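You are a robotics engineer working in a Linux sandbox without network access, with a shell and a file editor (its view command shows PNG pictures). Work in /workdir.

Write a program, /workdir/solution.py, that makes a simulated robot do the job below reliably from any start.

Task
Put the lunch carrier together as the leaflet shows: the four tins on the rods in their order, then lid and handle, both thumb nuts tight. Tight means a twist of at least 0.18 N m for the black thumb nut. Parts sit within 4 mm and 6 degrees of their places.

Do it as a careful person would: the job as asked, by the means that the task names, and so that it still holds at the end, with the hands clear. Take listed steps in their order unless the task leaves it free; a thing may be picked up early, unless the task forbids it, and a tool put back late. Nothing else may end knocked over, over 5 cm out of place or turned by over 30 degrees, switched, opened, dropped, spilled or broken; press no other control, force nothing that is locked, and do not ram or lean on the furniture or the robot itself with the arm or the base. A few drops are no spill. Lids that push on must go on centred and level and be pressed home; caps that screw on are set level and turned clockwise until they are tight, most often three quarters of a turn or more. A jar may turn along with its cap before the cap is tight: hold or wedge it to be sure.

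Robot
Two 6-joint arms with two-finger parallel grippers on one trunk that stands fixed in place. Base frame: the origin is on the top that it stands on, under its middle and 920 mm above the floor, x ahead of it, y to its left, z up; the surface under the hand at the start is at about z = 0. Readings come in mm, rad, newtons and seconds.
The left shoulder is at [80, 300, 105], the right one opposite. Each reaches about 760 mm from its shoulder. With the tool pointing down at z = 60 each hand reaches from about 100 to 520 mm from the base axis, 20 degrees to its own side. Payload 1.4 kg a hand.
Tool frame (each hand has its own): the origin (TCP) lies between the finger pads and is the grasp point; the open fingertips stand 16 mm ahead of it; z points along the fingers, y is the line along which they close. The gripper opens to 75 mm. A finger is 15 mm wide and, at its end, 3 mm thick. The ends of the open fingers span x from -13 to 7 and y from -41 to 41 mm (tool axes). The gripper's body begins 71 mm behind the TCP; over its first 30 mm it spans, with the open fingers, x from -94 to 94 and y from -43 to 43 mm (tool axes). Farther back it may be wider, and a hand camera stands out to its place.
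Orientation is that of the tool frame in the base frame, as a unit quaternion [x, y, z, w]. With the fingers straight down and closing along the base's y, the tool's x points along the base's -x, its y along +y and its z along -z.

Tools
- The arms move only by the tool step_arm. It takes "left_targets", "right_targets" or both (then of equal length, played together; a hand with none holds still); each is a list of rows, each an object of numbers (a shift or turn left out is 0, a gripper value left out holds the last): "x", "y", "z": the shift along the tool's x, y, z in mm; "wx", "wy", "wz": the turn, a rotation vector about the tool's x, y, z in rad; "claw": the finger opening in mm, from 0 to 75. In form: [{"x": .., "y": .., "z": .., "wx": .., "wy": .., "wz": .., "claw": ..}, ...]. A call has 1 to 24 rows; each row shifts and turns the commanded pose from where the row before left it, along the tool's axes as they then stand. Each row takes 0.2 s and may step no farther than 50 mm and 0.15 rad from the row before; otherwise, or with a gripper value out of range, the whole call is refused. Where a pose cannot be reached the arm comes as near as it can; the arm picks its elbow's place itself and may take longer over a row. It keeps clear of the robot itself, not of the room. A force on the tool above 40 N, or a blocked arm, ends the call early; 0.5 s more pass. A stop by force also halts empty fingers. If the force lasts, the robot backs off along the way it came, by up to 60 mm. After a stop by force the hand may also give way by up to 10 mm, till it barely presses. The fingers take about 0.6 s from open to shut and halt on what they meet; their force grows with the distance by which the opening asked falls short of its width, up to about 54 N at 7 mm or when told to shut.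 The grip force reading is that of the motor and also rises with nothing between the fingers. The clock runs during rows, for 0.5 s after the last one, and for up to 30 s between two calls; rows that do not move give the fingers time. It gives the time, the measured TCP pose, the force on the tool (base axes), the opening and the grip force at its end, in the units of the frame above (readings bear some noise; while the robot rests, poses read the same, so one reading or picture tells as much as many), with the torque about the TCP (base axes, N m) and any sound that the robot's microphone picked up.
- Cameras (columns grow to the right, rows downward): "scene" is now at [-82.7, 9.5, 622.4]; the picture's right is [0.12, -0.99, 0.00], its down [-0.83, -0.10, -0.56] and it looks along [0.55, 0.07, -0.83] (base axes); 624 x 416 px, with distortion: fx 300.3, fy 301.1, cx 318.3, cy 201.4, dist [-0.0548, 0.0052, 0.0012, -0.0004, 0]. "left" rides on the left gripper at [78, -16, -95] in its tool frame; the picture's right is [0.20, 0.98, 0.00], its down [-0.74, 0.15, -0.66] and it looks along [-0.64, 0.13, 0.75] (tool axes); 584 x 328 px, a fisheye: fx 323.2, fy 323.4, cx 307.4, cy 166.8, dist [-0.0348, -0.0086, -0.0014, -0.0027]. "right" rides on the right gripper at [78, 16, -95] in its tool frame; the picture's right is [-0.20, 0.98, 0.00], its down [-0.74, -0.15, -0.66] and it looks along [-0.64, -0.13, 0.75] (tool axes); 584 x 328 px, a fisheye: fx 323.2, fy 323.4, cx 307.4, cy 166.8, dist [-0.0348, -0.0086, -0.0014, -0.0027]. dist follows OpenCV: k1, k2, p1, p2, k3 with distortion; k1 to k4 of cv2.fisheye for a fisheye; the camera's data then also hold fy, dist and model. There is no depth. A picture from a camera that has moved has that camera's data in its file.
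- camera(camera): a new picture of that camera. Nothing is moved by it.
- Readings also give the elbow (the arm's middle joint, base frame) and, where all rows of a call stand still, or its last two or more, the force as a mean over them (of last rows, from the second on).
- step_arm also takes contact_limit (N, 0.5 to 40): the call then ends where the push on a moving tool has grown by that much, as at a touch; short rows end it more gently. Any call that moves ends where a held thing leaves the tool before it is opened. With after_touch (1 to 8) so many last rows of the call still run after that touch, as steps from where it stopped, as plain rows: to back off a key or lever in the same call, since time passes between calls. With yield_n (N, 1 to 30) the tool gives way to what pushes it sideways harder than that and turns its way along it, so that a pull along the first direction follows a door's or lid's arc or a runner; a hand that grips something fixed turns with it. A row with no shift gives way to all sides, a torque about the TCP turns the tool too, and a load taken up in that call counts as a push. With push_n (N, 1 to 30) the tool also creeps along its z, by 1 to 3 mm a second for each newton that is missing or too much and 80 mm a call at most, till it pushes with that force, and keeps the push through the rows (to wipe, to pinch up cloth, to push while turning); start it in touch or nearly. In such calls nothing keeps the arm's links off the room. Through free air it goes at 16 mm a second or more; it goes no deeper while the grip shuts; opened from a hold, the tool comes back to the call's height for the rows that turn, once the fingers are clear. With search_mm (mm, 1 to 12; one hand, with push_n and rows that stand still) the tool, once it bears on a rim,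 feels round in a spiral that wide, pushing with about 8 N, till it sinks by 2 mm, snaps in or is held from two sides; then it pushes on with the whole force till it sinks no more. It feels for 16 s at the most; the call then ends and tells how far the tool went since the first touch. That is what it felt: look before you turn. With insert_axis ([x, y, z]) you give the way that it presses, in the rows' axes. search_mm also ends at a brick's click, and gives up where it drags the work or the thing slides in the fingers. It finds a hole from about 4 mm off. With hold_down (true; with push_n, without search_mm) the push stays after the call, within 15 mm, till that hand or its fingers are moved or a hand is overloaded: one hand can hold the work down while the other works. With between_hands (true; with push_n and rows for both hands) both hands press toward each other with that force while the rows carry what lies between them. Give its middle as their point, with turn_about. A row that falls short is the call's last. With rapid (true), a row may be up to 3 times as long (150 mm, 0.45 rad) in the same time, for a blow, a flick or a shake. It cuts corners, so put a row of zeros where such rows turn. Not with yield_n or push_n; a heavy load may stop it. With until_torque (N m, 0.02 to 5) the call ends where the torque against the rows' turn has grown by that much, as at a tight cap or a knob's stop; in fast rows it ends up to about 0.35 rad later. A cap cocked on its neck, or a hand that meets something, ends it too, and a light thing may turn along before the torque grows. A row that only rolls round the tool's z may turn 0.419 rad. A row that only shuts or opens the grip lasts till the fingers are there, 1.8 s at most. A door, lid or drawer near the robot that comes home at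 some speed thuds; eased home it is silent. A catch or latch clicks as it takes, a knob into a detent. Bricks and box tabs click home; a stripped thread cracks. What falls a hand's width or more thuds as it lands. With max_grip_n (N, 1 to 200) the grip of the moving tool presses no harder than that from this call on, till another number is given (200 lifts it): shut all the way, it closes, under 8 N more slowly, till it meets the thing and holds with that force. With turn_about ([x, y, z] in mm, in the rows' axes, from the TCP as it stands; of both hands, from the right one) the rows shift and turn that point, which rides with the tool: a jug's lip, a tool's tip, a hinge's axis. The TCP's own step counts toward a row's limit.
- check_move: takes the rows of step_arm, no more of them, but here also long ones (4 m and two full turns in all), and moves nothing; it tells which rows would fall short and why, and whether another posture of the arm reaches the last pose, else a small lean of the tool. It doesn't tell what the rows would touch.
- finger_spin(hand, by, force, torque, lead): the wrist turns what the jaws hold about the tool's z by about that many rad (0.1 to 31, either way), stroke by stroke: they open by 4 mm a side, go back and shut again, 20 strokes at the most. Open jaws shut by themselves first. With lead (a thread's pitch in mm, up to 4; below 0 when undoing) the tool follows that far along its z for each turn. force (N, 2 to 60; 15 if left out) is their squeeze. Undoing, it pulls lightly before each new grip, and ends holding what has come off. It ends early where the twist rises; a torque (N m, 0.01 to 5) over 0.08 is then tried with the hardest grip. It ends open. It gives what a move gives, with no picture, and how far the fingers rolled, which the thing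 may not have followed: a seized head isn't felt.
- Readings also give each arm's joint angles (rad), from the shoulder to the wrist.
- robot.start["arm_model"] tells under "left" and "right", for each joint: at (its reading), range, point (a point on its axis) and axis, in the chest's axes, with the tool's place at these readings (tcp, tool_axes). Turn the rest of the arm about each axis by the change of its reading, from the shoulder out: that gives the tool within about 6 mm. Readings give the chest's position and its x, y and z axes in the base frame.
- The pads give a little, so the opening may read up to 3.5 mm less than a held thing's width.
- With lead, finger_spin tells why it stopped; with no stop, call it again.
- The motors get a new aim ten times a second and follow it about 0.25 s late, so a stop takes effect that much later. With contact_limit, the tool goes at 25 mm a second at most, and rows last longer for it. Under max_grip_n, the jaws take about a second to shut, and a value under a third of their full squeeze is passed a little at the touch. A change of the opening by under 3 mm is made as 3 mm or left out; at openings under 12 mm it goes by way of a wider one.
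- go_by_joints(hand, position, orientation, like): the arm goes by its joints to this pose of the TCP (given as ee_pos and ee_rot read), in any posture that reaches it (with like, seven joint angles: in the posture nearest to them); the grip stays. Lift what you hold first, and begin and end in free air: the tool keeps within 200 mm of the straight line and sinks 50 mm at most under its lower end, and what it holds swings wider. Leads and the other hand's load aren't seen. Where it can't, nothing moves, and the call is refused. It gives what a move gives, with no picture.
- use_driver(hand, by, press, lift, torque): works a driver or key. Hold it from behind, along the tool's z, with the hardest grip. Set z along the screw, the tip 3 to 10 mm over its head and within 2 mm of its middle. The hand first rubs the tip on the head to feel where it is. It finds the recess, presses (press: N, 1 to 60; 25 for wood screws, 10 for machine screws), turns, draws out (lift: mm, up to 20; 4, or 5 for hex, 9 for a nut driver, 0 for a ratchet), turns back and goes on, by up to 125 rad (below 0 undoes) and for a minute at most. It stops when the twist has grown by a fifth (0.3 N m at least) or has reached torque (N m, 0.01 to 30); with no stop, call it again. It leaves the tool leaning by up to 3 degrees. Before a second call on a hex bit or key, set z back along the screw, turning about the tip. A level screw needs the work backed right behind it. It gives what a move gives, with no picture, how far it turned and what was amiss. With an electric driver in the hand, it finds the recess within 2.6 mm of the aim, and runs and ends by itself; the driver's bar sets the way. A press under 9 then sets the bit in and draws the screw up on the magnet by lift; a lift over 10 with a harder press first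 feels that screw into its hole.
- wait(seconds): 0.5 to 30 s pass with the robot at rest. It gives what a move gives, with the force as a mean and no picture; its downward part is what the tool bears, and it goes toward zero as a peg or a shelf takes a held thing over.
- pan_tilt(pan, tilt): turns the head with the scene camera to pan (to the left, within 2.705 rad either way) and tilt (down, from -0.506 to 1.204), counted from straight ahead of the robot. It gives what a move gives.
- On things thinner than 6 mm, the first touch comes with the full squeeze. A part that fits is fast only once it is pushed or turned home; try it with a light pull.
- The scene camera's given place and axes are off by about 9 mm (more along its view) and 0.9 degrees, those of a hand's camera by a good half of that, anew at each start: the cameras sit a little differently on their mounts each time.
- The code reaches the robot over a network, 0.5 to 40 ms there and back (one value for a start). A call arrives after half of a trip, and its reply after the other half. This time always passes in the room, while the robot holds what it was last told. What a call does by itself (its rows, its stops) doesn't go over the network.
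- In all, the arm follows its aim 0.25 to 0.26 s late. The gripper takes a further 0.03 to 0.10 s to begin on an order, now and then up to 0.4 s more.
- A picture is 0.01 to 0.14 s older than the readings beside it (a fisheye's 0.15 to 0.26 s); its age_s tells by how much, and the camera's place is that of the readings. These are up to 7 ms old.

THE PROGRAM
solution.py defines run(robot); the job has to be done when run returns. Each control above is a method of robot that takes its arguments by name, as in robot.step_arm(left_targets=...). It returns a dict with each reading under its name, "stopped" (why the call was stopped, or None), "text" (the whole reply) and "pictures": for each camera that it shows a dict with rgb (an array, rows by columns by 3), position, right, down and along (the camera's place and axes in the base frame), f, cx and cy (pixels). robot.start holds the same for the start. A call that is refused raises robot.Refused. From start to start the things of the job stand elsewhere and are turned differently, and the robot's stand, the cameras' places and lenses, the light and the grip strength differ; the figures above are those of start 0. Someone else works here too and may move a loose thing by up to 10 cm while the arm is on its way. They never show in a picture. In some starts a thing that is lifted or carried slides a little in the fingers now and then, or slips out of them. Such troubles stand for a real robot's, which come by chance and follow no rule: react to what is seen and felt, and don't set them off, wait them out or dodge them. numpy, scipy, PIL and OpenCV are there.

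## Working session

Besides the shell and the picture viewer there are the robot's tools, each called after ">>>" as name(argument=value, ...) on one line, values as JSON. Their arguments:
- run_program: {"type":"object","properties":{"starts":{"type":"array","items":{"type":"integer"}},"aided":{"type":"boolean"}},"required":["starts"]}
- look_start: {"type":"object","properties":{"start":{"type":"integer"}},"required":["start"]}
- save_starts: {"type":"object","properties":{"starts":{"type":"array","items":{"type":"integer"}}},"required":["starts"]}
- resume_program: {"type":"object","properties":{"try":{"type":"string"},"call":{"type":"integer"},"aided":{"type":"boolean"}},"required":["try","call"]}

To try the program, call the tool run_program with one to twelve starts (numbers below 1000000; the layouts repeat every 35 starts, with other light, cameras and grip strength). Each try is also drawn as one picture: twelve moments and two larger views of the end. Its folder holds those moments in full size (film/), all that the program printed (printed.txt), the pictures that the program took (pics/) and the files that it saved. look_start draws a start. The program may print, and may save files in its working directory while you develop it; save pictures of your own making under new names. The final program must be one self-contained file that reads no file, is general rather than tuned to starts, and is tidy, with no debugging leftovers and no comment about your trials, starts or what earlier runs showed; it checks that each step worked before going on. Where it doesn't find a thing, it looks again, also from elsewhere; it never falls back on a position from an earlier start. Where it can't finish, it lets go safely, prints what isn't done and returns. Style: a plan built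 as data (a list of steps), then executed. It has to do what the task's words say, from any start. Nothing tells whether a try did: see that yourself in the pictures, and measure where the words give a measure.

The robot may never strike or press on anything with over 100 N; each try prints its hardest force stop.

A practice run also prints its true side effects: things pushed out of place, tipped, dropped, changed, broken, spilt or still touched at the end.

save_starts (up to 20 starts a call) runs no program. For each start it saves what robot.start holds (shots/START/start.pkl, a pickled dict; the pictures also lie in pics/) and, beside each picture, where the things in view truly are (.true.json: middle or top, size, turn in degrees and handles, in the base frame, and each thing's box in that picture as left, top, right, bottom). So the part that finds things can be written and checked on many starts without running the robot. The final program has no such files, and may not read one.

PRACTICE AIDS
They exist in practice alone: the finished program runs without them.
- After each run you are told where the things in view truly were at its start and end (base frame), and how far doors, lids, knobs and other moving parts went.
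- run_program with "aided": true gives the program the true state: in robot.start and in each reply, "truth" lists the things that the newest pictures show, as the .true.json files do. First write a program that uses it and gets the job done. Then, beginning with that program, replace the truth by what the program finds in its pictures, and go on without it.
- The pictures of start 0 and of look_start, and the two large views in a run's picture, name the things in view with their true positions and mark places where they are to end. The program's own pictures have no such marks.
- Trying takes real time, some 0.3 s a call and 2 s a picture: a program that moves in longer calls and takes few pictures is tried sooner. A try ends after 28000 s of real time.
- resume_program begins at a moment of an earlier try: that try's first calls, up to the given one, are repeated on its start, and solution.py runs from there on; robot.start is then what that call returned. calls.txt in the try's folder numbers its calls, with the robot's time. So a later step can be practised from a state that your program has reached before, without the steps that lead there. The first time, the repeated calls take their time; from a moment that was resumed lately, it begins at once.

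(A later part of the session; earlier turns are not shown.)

```bash
cd /workdir; cat src/90_nuts.py; cat src/95_plan.py
```

```text
# ---------------------------------------------------------------- the thumb nuts

PITCH, THREAD_START, NUT_SEAT = 1., ROD_TOP - 3, SEAT_HEIGHTS["handle"] + 6
NUT_GRIP, HOMEWARD_PULL = 30, 4.
TIGHT_READING = 0.45    # N m; about 0.1 of it is the friction of the joints
LEFT, RIGHT = -1, 1


def nut_on(cell, side):
    """The nut that is on this rod, if any."""
    place = on_rod(cell.frame.pose, side, THREAD_START)
    return next((part for part in cell.seats if part.shape is NUT and norm((part.pose - place)[:2, 3]) < ROD_X), None)


def note_nut_on_rod(cell, nut):
    side = min((LEFT, RIGHT), key=lambda side: norm((on_rod(cell.frame.pose, side, 0) - nut.pose)[:2, 3]))
    nut.pose = on_rod(cell.frame.pose, side, THREAD_START)
    cell.seats[nut] = inverse(cell.frame.pose) @ nut.pose


def stays_down(cell, hand, pull):
    """Lift the held thing by so many mm; if it doesn't follow, take the pull back and return True."""
    goal = shift(z=pull) @ hand.where()
    cell.slide(hand, goal, 3, still=2)
    check_hold(hand)
    if hand.miss(goal)[:, 2].min() > -0.54 * pull:
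        return False
    cell.slide(hand, shift(z=-1.5) @ hand.where(), GENTLE)
    return True


def catch_thread(cell, hand, side, places, first, width, aside):
    """One try at setting the held nut on its rod, so many mm aside, and turning it into the thread."""
    def at(gap, azimuth=first):
        return shift(*aside) @ on_rod(cell.frame.pose, side, ROD_TOP, azimuth) @ shift(z=gap) @ hand.grip

    cell.settle(hand, at(7), 1.2)
    gauge(cell, hand, places)
    cell.settle(hand, at(3.5), 0.8, rounds=12)
    cell.slide(hand, at(-5), 3)
    cell.drive({hand: hand.solve(at(np.linspace(-5, -6.5, 12), first - np.linspace(0, width, 12)))}, 13, still=2)
    check_hold(hand)
    if stays_down(cell, hand, 8) or stays_down(cell, hand, 9):
        return True
    cell.drive({hand: hand.solve(at(12, first - np.linspace(width, 0, 12)))}, LADEN)
    return False


def start_nut(cell, side):
    """Start a nut on the left or right rod."""
    if nut_on(cell, side):
        return
    grips, place, goal_costs = GRIPS[NUT].poses, on_rod(cell.frame.pose, side, THREAD_START), {}
    nut = max((thing for thing in cell.things if thing.shape is NUT and thing not in cell.seats),
              key=lambda thing: thing.pose[1, 3])
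    for hand in cell.hands:
        costs = grip_cost(cell, hand, nut, place[None], grips, 18).reshape(24, -1)
        by_width = np.maximum.accumulate([np.roll(costs, k, 0) for k in range(4)]).min(1)[1:]
        goal_costs[hand] = np.tile(np.minimum(by_width, by_width[0] + 900).mean(0), 24)
    hand = fetch(cell, nut, goal_costs)
    hand.grip = turn(Z, -math.atan2(hand.grip[1, 2], hand.grip[0, 2])) @ hand.grip
    costs = grip_cost(cell, hand, nut, place @ turn(Z, AZIMUTHS), hand.grip[None], 18)[:, 0]
    first, width = widest_window(costs < costs.min() + 500)
    if width < 14 * DEG:
        raise Trouble("no room to turn the %s" % nut.name)
    first, width = first - max(0, width - 45 * DEG) / 2, min(width, 45 * DEG)
    above = on_rod(cell.frame.pose, side, CLEAR_ABOVE + 3, first) @ hand.grip
    cell.travel(hand, hand.solve(above))
    check_hold(hand)
    cell.settle(hand, above, 2.5, rounds=4)
    places = stations(cell, cell.other(hand), [nut, cell.frame], place[:3, 3] + [0, 0, 9], 3)
    gauge(cell, hand, places)
    asides = [(0, 0)] + [(1.4 * math.cos(2.4 * k), 1.4 * math.sin(2.4 * k)) for k in range(9)]
    if not any(catch_thread(cell, hand, side, places, first, width, aside) for aside in asides):
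        raise Trouble("the %s doesn't take the thread" % nut.name)
    note_nut_on_rod(cell, nut)
    let_go(cell, hand, check=False)


class Turner:
    """One hand at the nut on its side, with the lean and the range of azimuths in which it has the longest strokes."""

    def __init__(self, cell, hand, other=None):
        self.hand, self.nut = hand, nut_on(cell, hand.side)
        self.nut.pose = self.home = shift(*self.nut.pose[:3, 3])
        room = Room(hand, GRIPS[NUT].opening, [thing for thing in cell.things if thing is not self.nut],
                    other_arm=other and other.sweep())
        windows = []
        for tilt in np.arange(45, 86, 10) * DEG:
            heights = on_rod(cell.frame.pose, hand.side, THREAD_START) @ shift(z=[0, -5 * PITCH])
            fine = np.isfinite(room.cost(heights @ turning_grip(AZIMUTHS, tilt)[:, None], least=3))
            windows.append((*widest_window(fine), tilt))
        self.first, self.width, self.tilt = max(windows, key=lambda window: min(window[1], 110 * DEG) + 0.3 * window[2])
        self.beyond = 0.    # how far beyond its proper place between the fingers the nut lies

    def grip(self, turned):
        """The tool in the nut's axes, so far clockwise from the beginning of a stroke."""
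        return turn(Z, self.first - turned) @ shift(-self.beyond) @ turning_grip(0, self.tilt)

    def sweep(self):
        tools = self.home @ self.grip(np.linspace(0, self.width, 4))
        middles, radii = balls_of(self.hand, self.hand.solve(tools), GRIPS[NUT].opening)
        return middles.reshape(-1, 3), np.tile(radii, 4)

    def narrow(self, width):
        self.first, self.width = self.first - (self.width - width) / 2, width

    def turned(self, tool):
        return self.first - math.atan2(tool[1, 2], tool[0, 2])

    def way(self, end, pull):
        """True angles for going on to this turn; the nut is drawn towards its home by up to so many mm."""
        homeward = (self.home - self.nut.pose)[:2, 3]
        middle = shift(*homeward * min(1, pull / (norm(homeward) + 1e-6))) @ self.nut.pose
        return self.hand.solve(middle @ self.grip(np.linspace(self.turned(self.hand.meant()), end, 12)))

    def look(self, cell):
        """See where the nut lies between the open fingers."""
        shot, before, tool = cell.snap(self.hand), self.nut.pose, self.hand.where()
        camera = shot.pose
        found = best_fit([shot], {self.nut: np.r_[[LEVEL] * 3, 3, 3, 0.7]}, cell.things)
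        seen = camera @ inverse(shot.pose) @ self.nut.pose
        self.nut.pose = shift(*seen[:2, 3], before[2, 3]) if found and norm((seen - before)[:2, 3]) < 8 else before
        proper = tool @ inverse(turning_grip(0, self.tilt))
        self.beyond = dot((self.nut.pose - proper)[:2, 3], unit(proper[:2, 0]))

    def follow(self, turned):
        """The shut fingers have turned the nut by so much: it is where they are, and lower on its rod."""
        tool = self.hand.where()
        self.nut.pose = shift(*(tool @ inverse(self.grip(self.turned(tool))))[:2, 3],
                              self.nut.pose[2, 3] - PITCH * turned / (2 * math.pi))

    def twist(self):
        """How hard the nut resists, as read: the friction of the joints is part of it."""
        lever = (self.hand.where() - self.nut.pose)[:3, 3] / 1000
        return (self.hand.torque + np.cross(lever, self.hand.force))[2]


def go_to_nuts(cell):
    """Bring the open fingers of each hand around its nut, ready for strokes of the same length."""
    cramped, roomy = sorted((Turner(cell, hand) for hand in cell.hands), key=lambda turner: turner.width)
    cramped.narrow(min(cramped.width - 5 * DEG, 100 * DEG))
    turners = [cramped, Turner(cell, roomy.hand, cramped)]
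    width = min(turner.width for turner in turners)
    if width < 20 * DEG:
        raise Trouble("no room to turn the nuts")
    for hand in cell.hands:
        park(cell, hand)
    for turner in turners:
        turner.narrow(width)
        approach(cell, turner.hand, turner.nut, turner.grip(width / 2))
        turner.nut.pose = turner.home = shift(*turner.nut.pose[:3, 3])
    return turners


def swing(cell, turners, ends, pace, pull=0., **options):
    return cell.drive({turner.hand: turner.way(end, pull) for turner, end in zip(turners, ends)}, pace, **options)


def follow_nuts(cell, turners):
    """The carrier stands where its nuts are."""
    left, right = (turner.nut.pose[:2, 3] for turner in sorted(turners, key=lambda turner: turner.hand.side))
    yaw = yaw_of(cell.frame.pose)
    cell.frame.pose = standing(*(left + right) / 2, cell.frame.pose[2, 3],
                               yaw + wrapped(math.atan2(*(left - right)[::-1]) - yaw, math.pi))
    cell.seats.update({turner.nut: inverse(cell.frame.pose) @ turner.nut.pose for turner in turners})
    cell.follow_frame()


def regrip(cell, turners):
    """With open fingers back to the beginning of a stroke, and shut them on the nuts."""
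    for turner in turners:
        turner.beyond = 0.
    swing(cell, turners, [0, 0], 26, still=2)
    for turner in turners:
        turner.hand.learn(0.3)
        turner.look(cell)
    cell.set_claw(cell.hands, 0, max_grip_n=NUT_GRIP)
    low, high = GRIPS[NUT].width
    if not all(low < hand.opening < high for hand in cell.hands):
        raise Trouble("a hand has missed its nut")
    for turner in turners:
        turner.follow(0)


def stroke(cell, turners):
    """Turn both nuts, each till it is tight or its hand's room is used up; returns how far each hand went."""
    regrip(cell, turners)
    near_seat = min(turner.nut.pose[2, 3] for turner in turners) < NUT_SEAT + 0.8 * PITCH
    width, going = turners[0].width, list(turners)
    starts = [turner.turned(turner.hand.where()) for turner in turners]
    for end in np.linspace(0, width, 1 + math.ceil(width / (10 * DEG if near_seat else 55 * DEG)))[1:]:
        stopped = swing(cell, going, [end] * 2, 10 if near_seat else 20, HOMEWARD_PULL, still=2)
        if stopped:
            raise Trouble("turning the nuts: " + stopped)
        for turner in [turner for turner in going if turner.twist() > TIGHT_READING]:
            going.remove(turner)
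            ease(cell, turner.hand)
        if not going:
            break
    turns = [turner.turned(turner.hand.where()) - start for turner, start in zip(turners, starts)]
    for turner, turned in zip(turners, turns):
        turner.follow(turned)
    follow_nuts(cell, turners)
    cell.set_claw(cell.hands, GRIPS[NUT].opening)
    return None if going else max(turns)


def tighten_nuts(cell):
    """Run both nuts down side by side, till a fresh grip finds both of them tight."""
    turners = go_to_nuts(cell)
    while min(turner.nut.pose[2, 3] for turner in turners) > NUT_SEAT - 3 * PITCH:
        further = stroke(cell, turners)
        if further is not None and further < 15 * DEG:
            return
        if max(norm((turner.nut.pose - turner.home)[:2, 3]) for turner in turners) > 10:
            clear_hands(cell)
            turners = go_to_nuts(cell)
    raise Trouble("the nuts don't get tight")


# ---------------------------------------------------------------- the job

def draw_back(cell, hand):
    """Take an empty hand out from whatever may stand around its fingers."""
    if hand.where()[2, 3] > 290:
        return
    ease(cell, hand)
    cell.set_claw([hand], max(hand.claw, hand.opening + 14))
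    for back in (STAND_OFF, STAND_OFF / 2):
        goal = hand.meant() @ shift(z=-back)
        if np.isfinite(cell.room(hand).cost(goal[None], least=0)):
            cell.slide(hand, goal, 8)
            return


def put_back(cell, hand):
    """Return the held thing to where it was taken from."""
    thing = hand.held
    hand.wanted = hand.now
    if thing is cell.frame or thing in cell.seats:
        return let_go(cell, hand, check=False)
    over_rods = norm((thing.pose - cell.frame.pose)[:2, 3]) < (ROD_X + 20 if thing.shape is NUT else 30)
    rise_by = CLEAR_ABOVE - thing.pose[2, 3] if over_rods else LIFT + hand.taken_from[2, 3] - thing.pose[2, 3]
    if over_rods and thing.shape is NUT and stays_down(cell, hand, 9):
        note_nut_on_rod(cell, thing)
        return let_go(cell, hand, check=False)
    goal = shift(z=max(rise_by, 0)) @ hand.meant()
    for share in np.linspace(1, 0, 2 + int(max(rise_by, 0) // 30))[1:]:
        cell.slide(hand, shift(z=-share * max(rise_by, 0)) @ goal, GENTLE)
        check_hold(hand)
        if hand.miss(hand.meant())[:, 2].min() < -14:
            return let_go(cell, hand, check=False)
    put_aside(cell, hand, hand.taken_from)


def clear_hands(cell):
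    """Empty both hands and take them out of the way."""
    for hand in sorted(cell.hands, key=lambda hand: hand.held is not None):
        try:
            if hand.held:
                put_back(cell, hand)
        except Trouble as trouble:
            print("While putting back:", trouble)
            if hand.held:
                raise
        draw_back(cell, hand)
        park(cell, hand)


def regroup(cell):
    """After a step has failed: free the hands, and find out how things stand."""
    if cell.last_grip:
        cell.failed_grips.append(cell.last_grip)
    clear_hands(cell)
    if cell.frame:
        look_again(cell)


PLAN = ([("find the parts", survey), ("stand the frame within reach of both hands", set_up_frame)]
        + [("put the %s on the rods" % name, put_on_rods, name) for name in SEAT_HEIGHTS]
        + [("start the left nut", start_nut, LEFT), ("start the right nut", start_nut, RIGHT)]
        + [("tighten both nuts", tighten_nuts), ("take the hands clear", clear_hands)])
TRIES = 4


def carry_out(cell, what, skill, *details):
    """Do one step of the plan, with a few tries; returns whether it worked."""
    for attempt in range(TRIES):
        try:
            if attempt:
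                regroup(cell)
            cell.last_grip = None
            skill(cell, *details)
            print("Done:", what)
            return True
        except (Trouble, cell.robot.Refused) as trouble:
            print("Could not %s: %s" % (what, trouble))
    return False


def run(robot):
    cell = Cell(robot)
    for number, step in enumerate(PLAN):
        if not carry_out(cell, *step):
            carry_out(cell, "let go and take the hands clear", clear_hands)
            print("Not done:", "; ".join(what for what, *_ in PLAN[number:]))
            return
```

```bash
cd /workdir; cat src/10_geom.py src/20_arm.py src/30_shot.py
```

```text
import copy
import math
from dataclasses import dataclass, field

import cv2
import numpy as np
import scipy.fft
import scipy.sparse
from scipy.spatial import ConvexHull
from scipy.spatial.transform import Rotation

DEG = math.pi / 180
X, Y, Z = 0, 1, 2


class Trouble(Exception):
    """A step did not work out."""


class NoWay(Trouble):
    """An arm has no clear way to where it should go."""


# ---------------------------------------------------------------- poses (4 x 4, mm; leading axes allowed)

def turn(axis, angle):
    angle = np.asarray(angle, float)
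    pose = np.tile(np.eye(4), angle.shape + (1, 1))
    i, j = (axis + 1) % 3, (axis + 2) % 3
    pose[..., i, i] = pose[..., j, j] = np.cos(angle)
    pose[..., j, i] = np.sin(angle)
    pose[..., i, j] = -np.sin(angle)
    return pose


def shift(x=0., y=0., z=0.):
    offset = np.stack(np.broadcast_arrays(x, y, z), -1)
    pose = np.tile(np.eye(4), offset.shape[:-1] + (1, 1))
    pose[..., :3, 3] = offset
    return pose


def pose_of(position, rotation):
    pose = np.eye(4)
    pose[:3, :3], pose[:3, 3] = rotation, position
    return pose


def standing(x, y, z, yaw):
    return shift(x, y, z) @ turn(Z, yaw)


def leaning(azimuth, tilt):
    """The tool pointing down, its fingertips leaning by tilt towards azimuth, closing horizontally."""
    return turn(Z, azimuth) @ turn(Y, math.pi - np.asarray(tilt))


def yaw_of(pose):
    return math.atan2(pose[1, 0], pose[0, 0])


def tilt_of(pose):
    return math.acos(min(1., pose[2, 2]))


def levelled(pose):
    return standing(*pose[:3, 3], yaw_of(pose))


def inverse(pose):
    return np.linalg.inv(pose)


def carry(pose, points):
    return np.asarray(points, float) @ np.swapaxes(pose[..., :3, :3], -1, -2) + pose[..., None, :3, 3]


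def nudged(pose, step):
    """The pose turned about its own origin by step[:3] and shifted by step[3:], in base axes."""
    return pose_of(pose[:3, 3] + step[3:], Rotation.from_rotvec(step[:3]).as_matrix() @ pose[:3, :3])


def step_between(a, b):
    return np.r_[Rotation.from_matrix(b[:3, :3] @ a[:3, :3].T).as_rotvec(), b[:3, 3] - a[:3, 3]]


def norm(vectors):
    return np.sqrt(np.sum(np.square(vectors), -1))


def unit(vectors):
    return vectors / np.maximum(norm(vectors), 1e-9)[..., None]


def dot(a, b):
    return np.sum(a * b, -1)


def wrapped(angle, period=2 * math.pi):
    return (angle + period / 2) % period - period / 2


def combinations(*values):
    return [grid.ravel() for grid in np.meshgrid(*values, indexing="ij")]


# ---------------------------------------------------------------- the arms

UPPER_ARM, FOREARM, WRIST_LINK = 264., (245., 0., 60.), 73.9
WRIST_TO_TCP = np.array([44., 0., 166.4])
JOINT_LOW = np.array([-2.5, -1.536, 0.42, -1.536, -1.535, -2.059])
JOINT_HIGH = np.array([2.5, 2.059, 3.054, 1.536, 1.535, 2.059])
JOINT_AXES = np.array([[0, 0, 1], [0, 1, 0], [0, 1, 0], [0, 1, 0], [-1, 0, 0], [0, 0, 1]], float)
LINK_MASSES = np.array([0., 1.2, 1.0, 0.45, 0.4, 0.7])
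LINK_MIDDLES = np.array([[0, 0, 0], [0, 0, 132], [122, 0, 30], [0, 0, 37], [0, 0, 10], [4, 0, 76]], float)
JOINT_PLAY = np.array([0., 0.1, 0.1, 0.12, 0.12, 0.15]) * DEG
# An arm's flaws: joint offsets, joint compliances (per N m), errors of the camera's mount and of the arm's own mount.
OFFSETS, COMPLIANCES, CAMERA_MOUNT, ARM_MOUNT = [slice(at, at + 6) for at in range(0, 24, 6)]
FLAW_MEAN = np.r_[np.array([0, .2, -.4, 0, 0, 0, 0, .045, .06, .27, .5, .5]) * DEG, np.zeros(7), -.75 * DEG, 0, 0, 0, 2]
FLAW_SPREAD = np.r_[np.array([.7, .7, .7, 3, 3, 3, .001, .02, .03, .1, .2, .25, .5, .5, .5]) * DEG, 4, 4, 4,
                    np.array([.7, .7, .001]) * DEG, 10, 4, 3]
JOINT_SCATTER = np.array([.11, .05, .06, .08, .09, .1]) * DEG


class Arm:
    """Kinematics of one arm. `read` angles are the motors' own; `true` angles include offsets and sag."""

    def __init__(self, name):
        self.name = name
        self.side = 1 if name == "right" else -1
        self.base = shift(60, -300 * self.side, 105)
        axes = np.array([[-.203 * self.side, -.7387, -.6428], [.9791, -.153 * self.side, -.133 * self.side],
                         [0, -.6564, .7545]])
        self.mount = pose_of([78, 16 * self.side, -95], Rotation.from_matrix(axes).as_matrix())
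        self.flaws = FLAW_MEAN.copy()

    def shoulder(self):
        return nudged(self.base, self.flaws[ARM_MOUNT])

    def links(self, angles):
        """The frames of the six links, each with its origin on its joint's axis."""
        q = np.moveaxis(np.asarray(angles), -1, 0)
        chain = [self.shoulder() @ turn(Z, q[0])]
        for link in (shift(20) @ turn(Y, q[1]), shift(z=UPPER_ARM) @ turn(Y, q[2] - math.pi / 2),
                     shift(*FOREARM) @ turn(Y, q[3] + math.pi / 2), shift(z=WRIST_LINK) @ turn(X, -q[4]),
                     turn(Z, q[5])):
            chain.append(chain[-1] @ link)
        return np.stack(chain, -3)

    def tool(self, angles):
        return self.links(angles)[..., 5, :, :] @ shift(*WRIST_TO_TCP)

    def solve(self, tool):
        """Joint angles for a pose of the tool; NaN where it is too far."""
        tool = inverse(self.shoulder()) @ tool
        tool_x, tool_z = tool[..., :3, 0], tool[..., :3, 2]
        wrist = tool[..., :3, 3] - tool[..., :3, :3] @ WRIST_TO_TCP
        azimuth = np.arctan2(wrist[..., 1], wrist[..., 0])
        plane = turn(Z, azimuth)[..., :3, :]
        outward, across, up = plane[..., 0], plane[..., 1], plane[..., 2]
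        sideways = np.arcsin(np.clip(dot(tool_z, across), -1, 1))
        pitch = np.arctan2(dot(tool_z, outward), -tool_z[..., 2])
        out = dot(wrist, outward) - WRIST_LINK * np.sin(pitch) - 20
        high = wrist[..., 2] + WRIST_LINK * np.cos(pitch)
        span, forearm = np.hypot(out, high), norm(np.array(FOREARM))
        with np.errstate(invalid="ignore"):
            shoulder = np.arctan2(out, high) - np.arccos(
                (UPPER_ARM ** 2 + span ** 2 - forearm ** 2) / (2 * UPPER_ARM * span))
            elbow = math.pi + math.atan2(FOREARM[2], FOREARM[0]) - np.arccos(
                (UPPER_ARM ** 2 + forearm ** 2 - span ** 2) / (2 * UPPER_ARM * forearm))
        unrolled = -outward * np.cos(pitch)[..., None] - up * np.sin(pitch)[..., None]
        roll = np.arctan2(dot(tool_x, np.cross(tool_z, unrolled)), dot(tool_x, unrolled))
        return np.stack([azimuth, shoulder, elbow, math.pi - pitch - shoulder - elbow, sideways, roll], -1)

    def axes(self, angles):
        links = self.links(angles)
        return links, links[..., :3, 3], (links[..., :3, :3] @ JOINT_AXES[:, :, None])[..., 0]

    def jacobian(self, angles, point):
        """How a point that rides on the tool turns and shifts with each joint."""
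        _, origins, axes = self.axes(angles)
        return np.vstack([axes.T, np.cross(axes, point - origins).T])

    def gravity(self, angles):
        """The torque of the arm's weight on each joint, N m."""
        links, origins, axes = self.axes(angles)
        middles = origins + (links[..., :3, :3] @ LINK_MIDDLES[:, :, None])[..., 0]
        moments = np.flip(np.cumsum(np.flip(middles * LINK_MASSES[:, None], -2), -2), -2)
        moments -= origins * np.cumsum(LINK_MASSES[::-1])[::-1, None]
        return 9.81e-3 * dot(np.cross(moments, [0, 0, -1]), axes)

    def true(self, read):
        torque = self.gravity(read + self.flaws[OFFSETS])
        play = JOINT_PLAY * np.tanh(torque / [.3, .3, .3, .05, .05, .05])
        return read + self.flaws[OFFSETS] + self.flaws[COMPLIANCES] * torque + play

    def read(self, true):
        read = true - self.flaws[OFFSETS]
        for _ in range(2):
            read = read + true - self.true(read)
        return read

    def room(self, true):
        """How far the nearest joint limit is, rad, a stretched elbow counting more; negative if out of reach."""
        read = true - self.flaws[OFFSETS]
        return np.nan_to_num(np.minimum((read - JOINT_LOW) * [1, 1, 0.4, 1, 1, 1], JOINT_HIGH - read).min(-1), nan=-1.)

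    def camera_on_tool(self):
        return nudged(self.mount, self.flaws[CAMERA_MOUNT])

    def reading(self, reply):
        """The read angles from a reply, averaged over its two accounts of them."""
        q = np.delete(reply[self.name + "_joint angles"], 2)
        q = np.r_[self.side * q[0], q[1:4], self.side * (math.pi / 2 - q[4]), self.side * q[5]]
        told = pose_of(reply[self.name + "_ee_pos"], Rotation.from_quat(reply[self.name + "_ee_rot"]).as_matrix())
        told = self.shoulder() @ inverse(self.base) @ told
        both = self.solve(nudged(self.tool(q), step_between(self.tool(q), told) * [.5, .5, .5, .7, .7, .7]))
        return both if np.abs(both - q).max() < 0.02 else q


# ---------------------------------------------------------------- pictures of the hand cameras

class Shot:
    """A fisheye picture by one arm, with the read angles and openings of both: {arm: (angles, opening)}."""

    def __init__(self, arm, postures, picture):
        self.arm, self.postures, self.read = arm, postures, postures[arm][0]
        self.rgb = np.asarray(picture["rgb"], np.uint8)
        self.focal, self.middle = np.array([[picture["f"], picture["fy"]], [picture["cx"], picture["cy"]]])
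        self.bend = list(picture["dist"][:4])[::-1] + [1.]
        self.kept_gradients = None
        self.pose = arm.tool(arm.true(self.read)) @ arm.camera_on_tool()

    def hands(self):
        """(pose, solid) for the fingers and palms that may hide something."""
        own = self.pose @ inverse(self.arm.camera_on_tool())
        return [pair for arm, (read, opening) in self.postures.items()
                for pair in hand_solids(own if arm is self.arm else arm.tool(arm.true(read)), opening)]

    def rays(self, pixels):
        """Unit directions in the camera's axes."""
        flat = (pixels - self.middle) / self.focal
        angle = radius = norm(flat)
        for _ in range(6):
            angle = radius / np.polyval(self.bend, angle ** 2)
        return np.c_[unit(flat) * np.sin(angle)[:, None], np.cos(angle)]

    def project(self, points):
        local = (points - self.pose[:3, 3]) @ self.pose[:3, :3]
        angle = np.minimum(np.arctan2(norm(local[..., :2]), local[..., 2]), 1.4)
        return self.middle + self.focal * unit(local[..., :2]) * (angle * np.polyval(self.bend, angle ** 2))[..., None]

    def gradients(self):
        """The change of colour per pixel to the right and downward, relative to the brightness around."""
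        if self.kept_gradients is None:
            colour = cv2.GaussianBlur(self.rgb.astype(np.float32), (0, 0), 0.6)
            level = cv2.GaussianBlur(colour.mean(2), (0, 0), 6)[..., None] + 50
            self.kept_gradients = [cv2.Scharr(colour, -1, *way) / 32 / level for way in ((1, 0), (0, 1))]
        return self.kept_gradients

    def edge_tensors(self):
        """Per pixel the structure tensor (xx, xy, yy) of its edge, levelled out and a little blurred."""
        by_x, by_y = self.gradients()
        tensor = np.dstack([dot(by_x, by_x), dot(by_x, by_y), dot(by_y, by_y)])
        return cv2.GaussianBlur(tensor / (tensor[..., :1] + tensor[..., 2:] + 0.05 ** 2), (0, 0), 1.2)


def landmarks(shot):
    """Distinct spots of a picture: their pixels, rays and descriptions."""
    grey = cv2.cvtColor(shot.rgb, cv2.COLOR_RGB2GRAY)
    grey = (255 * np.minimum(grey / np.percentile(grey, 99), 1) ** 0.7).astype(np.uint8)
    spots, words = cv2.SIFT_create(1500, contrastThreshold=0.015, enable_precise_upscale=True).detectAndCompute(grey, None)
    pixels = np.array([spot.pt for spot in spots]).reshape(-1, 2)
    keep = (norm(pixels - shot.middle) < 310) & (np.array([spot.size for spot in spots]) < 9)
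    words = words[keep] if len(spots) else np.zeros((0, 128), np.float32)
    return pixels[keep], shot.rays(pixels[keep]), np.sqrt(words / words.sum(1, keepdims=True))


def shared_landmarks(shots):
    """For all pairs of pictures the spots that both show: (first picture, second picture, first ray, second ray)."""
    marks = [landmarks(shot) for shot in shots]
    found = []
    for i, (pixels_i, rays_i, words_i) in enumerate(marks):
        for j, (pixels_j, rays_j, words_j) in enumerate(marks[:i]):
            if min(len(words_i), len(words_j)) < 10 or norm(shots[i].pose[:3, 3] - shots[j].pose[:3, 3]) < 50:
                continue
            alike = words_i @ words_j.T
            own, best = np.arange(len(alike)), alike.argmax(1)
            mutual, first = alike.argmax(0)[best] == own, alike[own, best]
            alike[own, best] = 0
            keep = mutual & (1 - first < 0.56 * (1 - alike.max(1))) & (norm(pixels_i - pixels_j[best]) > 4)
            if keep.sum() >= 6:
                found.append((np.full(keep.sum(), i), np.full(keep.sum(), j), rays_i[keep], rays_j[best[keep]]))
    if not found:
        raise Trouble("the pictures have nothing in common")
    return [np.concatenate(column) for column in zip(*found)]


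class Calibration:
    """Finds the arms' flaws from pictures: the rays to each spot that two of them share have to meet."""

    def __init__(self, arms, shots):
        self.arms, self.shots = arms, shots
        self.mean = np.r_[np.zeros(6 * len(shots)), np.tile(FLAW_MEAN, len(arms))]
        self.spread = np.r_[np.tile(JOINT_SCATTER, len(shots)), np.tile(FLAW_SPREAD, len(arms))]
        self.state = self.mean.copy()
        self.moves = self.pose_cameras()
        self.pairs = shared_landmarks(shots)
        for tolerance in np.r_[np.geomspace(0.08, 0.001, 22), [0.001] * 5]:
            self.covariance, self.meeting = self.improve(tolerance)

    def pose_cameras(self):
        """Set the flaws and the cameras' poses from the state; returns how the poses change with it."""
        count, flaws = len(self.shots), len(FLAW_MEAN)
        moves = np.zeros((6 * count, len(self.state)))
        for arm, values in zip(self.arms, self.state[6 * count:].reshape(-1, flaws)):
            arm.flaws = values.copy()
        for i, shot in enumerate(self.shots):
            arm, own, at = shot.arm, slice(6 * i, 6 * i + 6), 6 * count + flaws * self.arms.index(shot.arm)
            angles = arm.true(shot.read) + self.state[own]
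            tool = arm.tool(angles)
            shot.pose = tool @ arm.camera_on_tool()
            joints, by_shoulder = arm.jacobian(angles, shot.pose[:3, 3]), np.eye(6)
            by_shoulder[3:, :3] = np.cross(np.eye(3), (shot.pose - arm.shoulder())[:3, 3]).T
            moves[own, own] = joints
            moves[own, at:at + flaws] = np.c_[joints, joints * arm.gravity(angles), np.kron(np.eye(2), tool[:3, :3]),
                                              by_shoulder]
        return moves

    def improve(self, tolerance):
        first, second, rays_a, rays_b = self.pairs
        poses = np.array([shot.pose for shot in self.shots])
        a = (poses[first, :3, :3] @ rays_a[:, :, None])[..., 0]
        b = (poses[second, :3, :3] @ rays_b[:, :, None])[..., 0]
        between = poses[second, :3, 3] - poses[first, :3, 3]
        way = unit(between)
        size = np.hypot(norm(np.cross(way, a)), norm(np.cross(way, b))) + 0.05
        miss = dot(np.cross(a, b), way)
        meet = (dot(a - b, way) > -3 * tolerance) / (1 + (miss / size / tolerance) ** 2)
        weight = meet / size / (2 * tolerance)
        by_shift = (np.cross(a, b) - miss[:, None] * way) / norm(between)[:, None]
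        slopes = np.c_[np.cross(a, np.cross(b, way)), -by_shift, np.cross(b, np.cross(way, a)), by_shift]
        columns = np.c_[6 * first[:, None] + np.arange(6), 6 * second[:, None] + np.arange(6)].ravel()
        slopes = scipy.sparse.csr_matrix(((slopes * weight[:, None]).ravel(), (np.arange(len(columns)) // 12, columns)),
                                         (len(first), len(self.moves)))
        covariance = np.linalg.inv(self.moves.T @ (slopes.T @ slopes).toarray() @ self.moves + np.diag(self.spread ** -2))
        self.state -= covariance @ (self.moves.T @ (slopes.T @ (miss * weight))
                                    + (self.state - self.mean) / self.spread ** 2)
        self.moves = self.pose_cameras()
        return covariance, int(np.sum(meet > 0.2))

    def anchor(self, loose, things):
        """Settle what rays alone leave open (scale, height, the level) by things of known size on the table."""
        before = [shot.pose for shot in self.shots]
        trust = np.linalg.inv(self.moves @ self.covariance @ self.moves.T)
        fit(self.shots, loose, things, (16, 11, 7, 4, 3), trust)
        steps = np.concatenate([step_between(pose, shot.pose) for pose, shot in zip(before, self.shots)])
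        self.state += self.covariance @ self.moves.T @ trust @ steps
        self.moves = self.pose_cameras()
```

```bash
cd /workdir; cat src/40_shapes.py src/50_fit.py
```

```text
# ---------------------------------------------------------------- shapes: edges to look for, solids that hide and block

class Solid:
    """The convex hull of some points."""

    def __init__(self, points):
        self.points = np.array(points, float)
        self.planes = np.unique(ConvexHull(self.points).equations.round(4), axis=0)
        self.low, self.high = self.points.min(0), self.points.max(0)

    def distance(self, points, within):
        """From each point to the solid; right to a few mm up to `within`."""
        distance = norm(np.maximum(np.maximum(self.low - points, points - self.high), 0))
        near = distance < within
        by_planes = (points[near] @ self.planes[:, :3].T + self.planes[:, 3]).max(-1)
        distance[near] = np.where(distance[near] > 0, np.maximum(distance[near], by_planes), by_planes)
        return distance

    def hides(self, eye, points, grown):
        outside = self.planes[:, :3] @ eye + self.planes[:, 3] - grown
        rate = (points - eye) @ self.planes[:, :3].T
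        crossing = -outside / np.where(np.abs(rate) < 1e-9, 1e-9, rate)
        return np.where(rate <= -1e-9, crossing, 0).max(1) < np.where(rate > -1e-9, crossing, 1).min(1, initial=1)


def drum(radius, bottom, top, x=0., top_radius=None):
    angles = np.linspace(0, 2 * math.pi, 24 if radius > 20 else 10, endpoint=False)
    return Solid([(x + r * math.cos(a), r * math.sin(a), z) for a in angles
                  for r, z in ((radius, bottom), (top_radius or radius, top))])


def block(xs, ys, zs):
    return Solid(np.transpose(combinations(xs, ys, zs)))


def edge_points(points, tangents, thickness):
    """Rows of (point, tangent, signed offset): an edge itself, or the two outlines of a tube around it."""
    return np.vstack([np.c_[points, tangents, np.full(len(points), offset)] for offset in {thickness, -thickness}])


def ring(radius, z, x=0., tube=0., spacing=None):
    count = round(2 * math.pi * radius / (spacing or (4 if radius > 20 else 2)))
    angles = np.arange(count) * 2 * math.pi / count
    cos, sin, zero = np.cos(angles), np.sin(angles), np.zeros(count)
    return edge_points(np.c_[x + radius * cos, radius * sin, zero + z], np.c_[-sin, cos, zero], tube)


def line(start, end, tube=0., spacing=2.5):
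    start, end = np.array(start, float), np.array(end, float)
    count = math.ceil(norm(end - start) / spacing)
    points = start + ((np.arange(count) + 0.5) / count)[:, None] * (end - start)
    return edge_points(points, np.tile(unit(end - start), (count, 1)), tube)


def upright(radius, bottom, top, x=0., spacing=2.5):
    return line((x, 0, bottom), (x, 0, top), radius, spacing)


def path(*corners, spacing=2.5):
    return np.vstack([line(a, b, spacing=spacing) for a, b in zip(corners, corners[1:])])


def on_both_sides(*edges):
    edges = np.vstack(edges)
    return np.vstack([edges, edges * [-1, -1, 1, -1, -1, 1, 1]])


@dataclass(eq=False)
class Shape:
    """Origin under the middle, x towards an eyelet."""
    body: np.ndarray
    ends: np.ndarray
    solids: list
    holes: np.ndarray = field(default_factory=lambda: np.zeros((1, 3)))    # where the rods go in

    def __post_init__(self):
        self.edges = np.vstack([self.body, self.ends])
        self.points = np.vstack([solid.points for solid in self.solids])
        self.radius, self.height = norm(self.points[:, :2]).max(), self.points[:, 2].max()


def eyelets(z):
    return np.array([[ROD_X, 0, z], [-ROD_X, 0, z]])


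NO_EDGES = np.zeros((0, 7))
ROD_X, ROD_TOP, TRAY_FLOOR = 80., 222., 4.
TIN = Shape(
    np.vstack([ring(59.7, 50.9, tube=1.3), ring(59.8, 5.5), ring(54.5, 0), upright(59.8, 8, 47)]),
    on_both_sides(ring(8.8, 48.3, ROD_X), ring(4, 48.3, ROD_X), ring(8.8, 30.7, ROD_X), ring(4, 30.7, ROD_X),
                  upright(8.8, 32, 47, ROD_X, 1.5),
                  *[line((62, y, z), (72, y, z), spacing=2) for y in (5.7, -5.7) for z in (31.5, 47.5)]),
    [drum(59.8, 5.5, 50), drum(54.5, 0, 5.5), block((-74, 74), (-5.7, 5.7), (31.5, 47.5))]
    + [drum(8.8, 30.7, 48.3, x) for x in (ROD_X, -ROD_X)], eyelets(30.7))
FRAME = Shape(
    np.vstack([ring(66, 6.5), ring(59.5, 8.8)]),
    on_both_sides(path((67, 12.7, 6.5), (92.5, 12.7, 6.5), (92.5, -12.7, 6.5), (67, -12.7, 6.5)),
                  upright(2.8, 8, 209, ROD_X, 4), upright(3.1, 212, 220.5, ROD_X, 1.5),
                  ring(1.9, ROD_TOP, ROD_X, spacing=0.7)),
    [drum(66, 0, 6.5), block((-92.5, 92.5), (-12.7, 12.7), (0, 6.5))]
    + [drum(2.8, 6.5, ROD_TOP, x) for x in (ROD_X, -ROD_X)])
LID = Shape(
    np.vstack([ring(61.8, 9), ring(10.3, 31), ring(10.3, 20.7), upright(10.3, 22, 30)]),
    on_both_sides(ring(8.8, 14.9, ROD_X), ring(3.9, 14.9, ROD_X), ring(8.8, 6, ROD_X),
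                  line((63, 5.8, 14), (72, 5.8, 14)), line((63, -5.8, 14), (72, -5.8, 14))),
    [drum(61.8, 8, 16, top_radius=20), drum(10.3, 16, 31)] + [drum(8.8, 6, 14.9, x) for x in (ROD_X, -ROD_X)], eyelets(6))
HANDLE = Shape(
    line((-30, 0, 53), (30, 0, 53), 9.9),
    on_both_sides(ring(11.6, 7.1, ROD_X), ring(4, 7.1, ROD_X),
                  path((74, 12, 6.2), (40.5, 12, 6.2), (40.5, 12, 63), (40.5, -12, 63), (40.5, -12, 6.2), (74, -12, 6.2))),
    [block((-40, 40), (-7, 7), (46, 60))] + [block((39 * side, 41 * side), (-12, 12), (0, 63)) for side in (1, -1)]
    + [block((41 * side, 88 * side), (-9, 9), (0, 6)) for side in (1, -1)], eyelets(0))
NUT = Shape(
    np.vstack([ring(13.5, 18), ring(13.5, 8.5), upright(13.5, 10, 17, spacing=1.5)]),
    np.vstack([ring(8.5, 1), upright(8.5, 2, 8, spacing=1.5)]),
    [drum(13.5, 8.5, 18), drum(8.5, 0, 8.5)])
TRAY = Shape(
    on_both_sides(line((164, -158, 14.5), (164, 158, 14.5), spacing=8),
                  line((-144, 178.5, 14.5), (144, 178.5, 14.5), spacing=8)),
    NO_EDGES,
    [block((-164, 164), (-178, 178), (0, TRAY_FLOOR))]
    + [block((156 * side, 163 * side), (-178, 178), (0, 14)) for side in (1, -1)]
    + [block((-164, 164), (170 * side, 177 * side), (0, 14)) for side in (1, -1)])


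# ---------------------------------------------------------------- fitting shapes to the edges in pictures

@dataclass(eq=False)
class Thing:
    name: str
    shape: Shape
    pose: np.ndarray
    support: tuple = (0., 0.)     # the share of its body's and of its ends' edges that the last fit found
    seen: float = 0.              # the same for all its edges together


FINGER = [Solid([(x, y, z) for z, xs, thick in layers for x in xs for y in (0, thick)]) for layers in (
    ((16, (-6, 6), 3), (0, (-20, 7), 5.5), (-14, (-31, 8), 8.5)),
    ((-14, (-31, 8), 8.5), (-55, (-93, 10), 27), (-70, (-93, 10), 27)))]
PALM = [block((-95, 11), (-50, 50), (-88, -55)), block((-74, -14), (-30, 30), (-200, -88))]
CAMERA_SPREAD = np.r_[[0.12 * DEG] * 3, [0.8] * 3]


def hand_solids(tool, opening):
    """(pose, solid) for the two fingers and the palm."""
    fingers = [tool @ np.diag([1., side, 1, 1]) @ shift(y=opening / 2) for side in (1, -1)]
    return [(pose, solid) for pose in fingers for solid in FINGER] + [(tool, solid) for solid in PALM]


def seen_edges(shot, thing, things):
    """The thing's edge points in the shot, unhidden: (their indices, places, pixels, normals in the picture)."""
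    eye, edges = shot.pose[:3, 3], thing.shape.edges
    points, tangents = carry(thing.pose, edges[:, :3]), edges[:, 3:6] @ thing.pose[:3, :3].T
    across = np.cross(tangents, unit(points - eye))
    points = points + edges[:, 6:] * (unit(across) + edges[:, 6:] * np.cross(unit(across), tangents)
                                      / dot(points - eye, np.cross(tangents, unit(across)))[:, None])
    pixels = shot.project(points)
    index = np.flatnonzero((pixels > 4).all(1) & (pixels < np.array(shot.rgb.shape[1::-1]) - 5).all(1)
                           & (norm(across) > 0.2))
    screens = [(pose, solid, 2.) for pose, solid in shot.hands()]
    screens += [(other.pose, solid, -0.4) for other in things for solid in other.shape.solids]
    for pose, solid, grown in screens:
        local = carry(inverse(pose), np.vstack([eye, points[index]]))
        index = index[~solid.hides(local[0], local[1:], grown)]
    along = unit(shot.project(points[index] + 0.1 * tangents[index]) - pixels[index])
    return index, points[index], pixels[index], along[:, ::-1] * [1, -1]


def sampled(image, pixels):
    pixels = pixels.astype(np.float32)
    return cv2.remap(image, pixels[..., 0], pixels[..., 1], cv2.INTER_LINEAR, borderMode=cv2.BORDER_REPLICATE)


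def edge_candidates(shot, pixels, normals, reach):
    """The best few edges along each normal: their offsets in pixels and their strengths from 0 to 1."""
    offsets = np.arange(-reach, reach + 0.1, 0.5)
    tangents = normals[:, None, ::-1] * [1, -1]
    spots = pixels[:, None] + offsets[:, None] * normals[:, None]
    by_x, by_y = [sum(sampled(image, spots + side * tangents) for side in (-1.3, 0, 1.3)) / 3 for image in shot.gradients()]
    across = norm(by_x * normals[:, None, :1] + by_y * normals[:, None, 1:])
    aligned = across ** 2 / (norm(by_x) ** 2 + norm(by_y) ** 2 + 1e-9)
    before, here, after = across[:, :-2], across[:, 1:-1], across[:, 2:]
    strength = (here > before) * (here >= after) * here ** 2 / (here ** 2 + 0.035 ** 2) * aligned[:, 1:-1] ** 3
    offset = offsets[1:-1] + 0.25 * (after - before) / np.maximum(2 * here - before - after, 1e-9)
    best = np.argsort(-strength, 1)[:, :3 + int(reach // 4)]
    strength = np.take_along_axis(strength, best, 1)
    return np.where(strength > 0, np.take_along_axis(offset, best, 1), 0), strength


def fit(shots, loose, things, reaches=(8, 4, 3), camera_trust=None):
    """Move the things in `loose` (thing: spread of its pose) till their edges lie on those in the shots.

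    Each camera may shift too, as far as camera_trust (the inverse covariance of all their poses) allows.
    `things` are all that can hide an edge."""
    movers = list(loose) + shots
    start = [mover.pose for mover in movers]
    prior = np.diag(np.concatenate(list(loose.values()) + [CAMERA_SPREAD] * len(shots)) ** -2.)
    if camera_trust is not None:
        prior[6 * len(loose):, 6 * len(loose):] = camera_trust
    for reach in reaches:
        slopes, offsets, strengths, owners = [], [], [], []
        for s, shot in enumerate(shots, len(loose)):
            for t, thing in enumerate(loose):
                index, points, pixels, normals = seen_edges(shot, thing, things)
                if not len(index):
                    continue
                by_shift = dot(shot.project(points + 0.1 * np.eye(3)[:, None]) - pixels, normals).T / 0.1
                slope = np.zeros((len(index), len(movers), 6))
                for k, sign in ((t, 1), (s, -1)):
                    slope[:, k] = sign * np.c_[np.cross(points - movers[k].pose[:3, 3], by_shift), by_shift]
                offset, strength = edge_candidates(shot, pixels, normals, reach)
                slopes.append(slope.reshape(len(index), -1))
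                offsets.append(offset)
                strengths.append(strength)
                owners.append(2 * t + (index >= len(thing.shape.body)))
        if not slopes:
            raise Trouble("nothing of the %s is in view" % movers[0].name)
        slopes, offsets, strengths, owners = map(np.concatenate, (slopes, offsets, strengths, owners))
        moved = np.concatenate([step_between(a, mover.pose) for a, mover in zip(start, movers)])
        step = np.zeros(len(prior))
        for blur in np.geomspace(reach / 2.5, max(0.6, reach / 10), 12):
            likely = strengths * np.exp(-0.5 * ((offsets - (slopes @ step)[:, None]) / blur) ** 2)
            likely /= likely.sum(1, keepdims=True) + 0.15
            trust = 0.3 / (blur ** 2 + 0.3)
            normal = trust * (slopes.T * likely.sum(1)) @ slopes + prior
            step = np.linalg.solve(normal, trust * slopes.T @ dot(likely, offsets) - prior @ moved)
        for mover, own in zip(movers, step.reshape(-1, 6)):
            mover.pose = nudged(mover.pose, own)
    found = (strengths * (np.abs(offsets - (slopes @ step)[:, None]) < 1)).max(1)
    hits, counts = np.bincount(owners, found, 2 * len(loose)), np.bincount(owners, minlength=2 * len(loose)) + 5
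    for thing, own_hits, own_counts in zip(loose, hits.reshape(-1, 2), counts.reshape(-1, 2)):
        thing.support, thing.seen = tuple(own_hits / own_counts), own_hits.sum() / own_counts.sum()


def paleness(shot, nut, moves):
    """How light the picture is where the black nut's middle would show after each of the moves, as a logarithm."""
    spots = carry(moves @ nut.pose, np.transpose(combinations([-6, 0, 6], [-6, 0, 6], [11, 14])))
    return np.log((sampled(shot.rgb, shot.project(spots)).mean((1, 2)) + 15) / (shot.rgb.mean() + 15))


def edge_scores(shot, thing, things, moves, first_edge=0):
    """How well each of the moves (base axes) lays the thing's edges on those in the shot, from -1 to 1."""
    index, points, _, normals = seen_edges(shot, thing, things)
    chosen = np.flatnonzero(index >= first_edge)[::1 + len(index) * len(moves) // 400000]
    if not len(chosen):
        return np.zeros(len(moves))
    x, y = normals[chosen].T
    xx, xy, yy = np.moveaxis(sampled(shot.edge_tensors(), shot.project(carry(moves, points[chosen]))), -1, 0)
    return ((xx - yy) * (x * x - y * y) + 4 * xy * x * y).sum(1) / (len(chosen) + 10)


def other_guesses(shots, thing, things, doubtful):
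    """Poses beyond the reach of a fit: the thing turned about its axis, or, if its place is doubtful, shifted."""
    guesses = []
    if thing.shape in (TIN, LID):
        turns = thing.pose @ turn(Z, np.arange(-25, 25, 0.5) * DEG) @ inverse(thing.pose)
        best = turns[np.argmax(sum(edge_scores(shot, thing, things, turns, len(thing.shape.body)) for shot in shots))]
        guesses += [best @ thing.pose] if abs(yaw_of(best)) > 2.5 * DEG else []
    if doubtful:
        shot, across = shots[-1], np.arange(-21, 22, 1.)
        shifts = shift(*shot.pose[:3, :3] @ combinations(across, across, [-12, 0, 12]))
        shifts = shifts[np.abs(shifts[:, 2, 3]) < 9]
        scores = edge_scores(shot, thing, things, shifts) - (0.15 * paleness(shot, thing, shifts) if thing.shape is NUT else 0)
        for _ in range(4):
            best = shifts[scores.argmax()]
            guesses.append(best @ thing.pose)
            scores[norm((shifts - best)[:, :3, 3] @ shot.pose[:3, :2]) < 3] = -np.inf
    return guesses


def best_fit(shots, loose, things):
    """Fit from several beginnings, and keep what finds the most edges; returns whether all is there."""
    movers, results = list(loose) + shots, []
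    expected = {thing: thing.pose for thing in loose}

    def states():
        return [vars(mover).copy() for mover in movers]

    def restore(saved):
        for mover, state in zip(movers, saved):
            vars(mover).update(state)

    def margin(thing):
        pale = paleness(shots[-1], thing, shift()[None])[0] + 0.4 if thing.shape is NUT else 0
        return thing.seen - 0.28 - 0.008 * min(norm((thing.pose - expected[thing])[:3, 3]), 12) - 0.4 * max(pale, 0)

    def attempt(reaches):
        fit(shots, loose, things, reaches)
        results.append((sum(thing.support[1] + 2 * margin(thing) for thing in loose), states()))

    def best():
        return max(results, key=lambda result: result[0])[1]

    start = states()
    for reaches in ((4, 3, 2), (9, 5, 3, 2), (20, 12, 7, 4, 2)):
        restore(start)
        attempt(reaches)
    for thing in loose:
        restore(so_far := best())
        for guess in other_guesses(shots, thing, things, margin(thing) < 0.1 or thing.shape is NUT):
            restore(so_far)
            thing.pose = guess
            attempt((6, 3, 2))
    restore(best())
    return all(margin(thing) > 0 for thing in loose)
```

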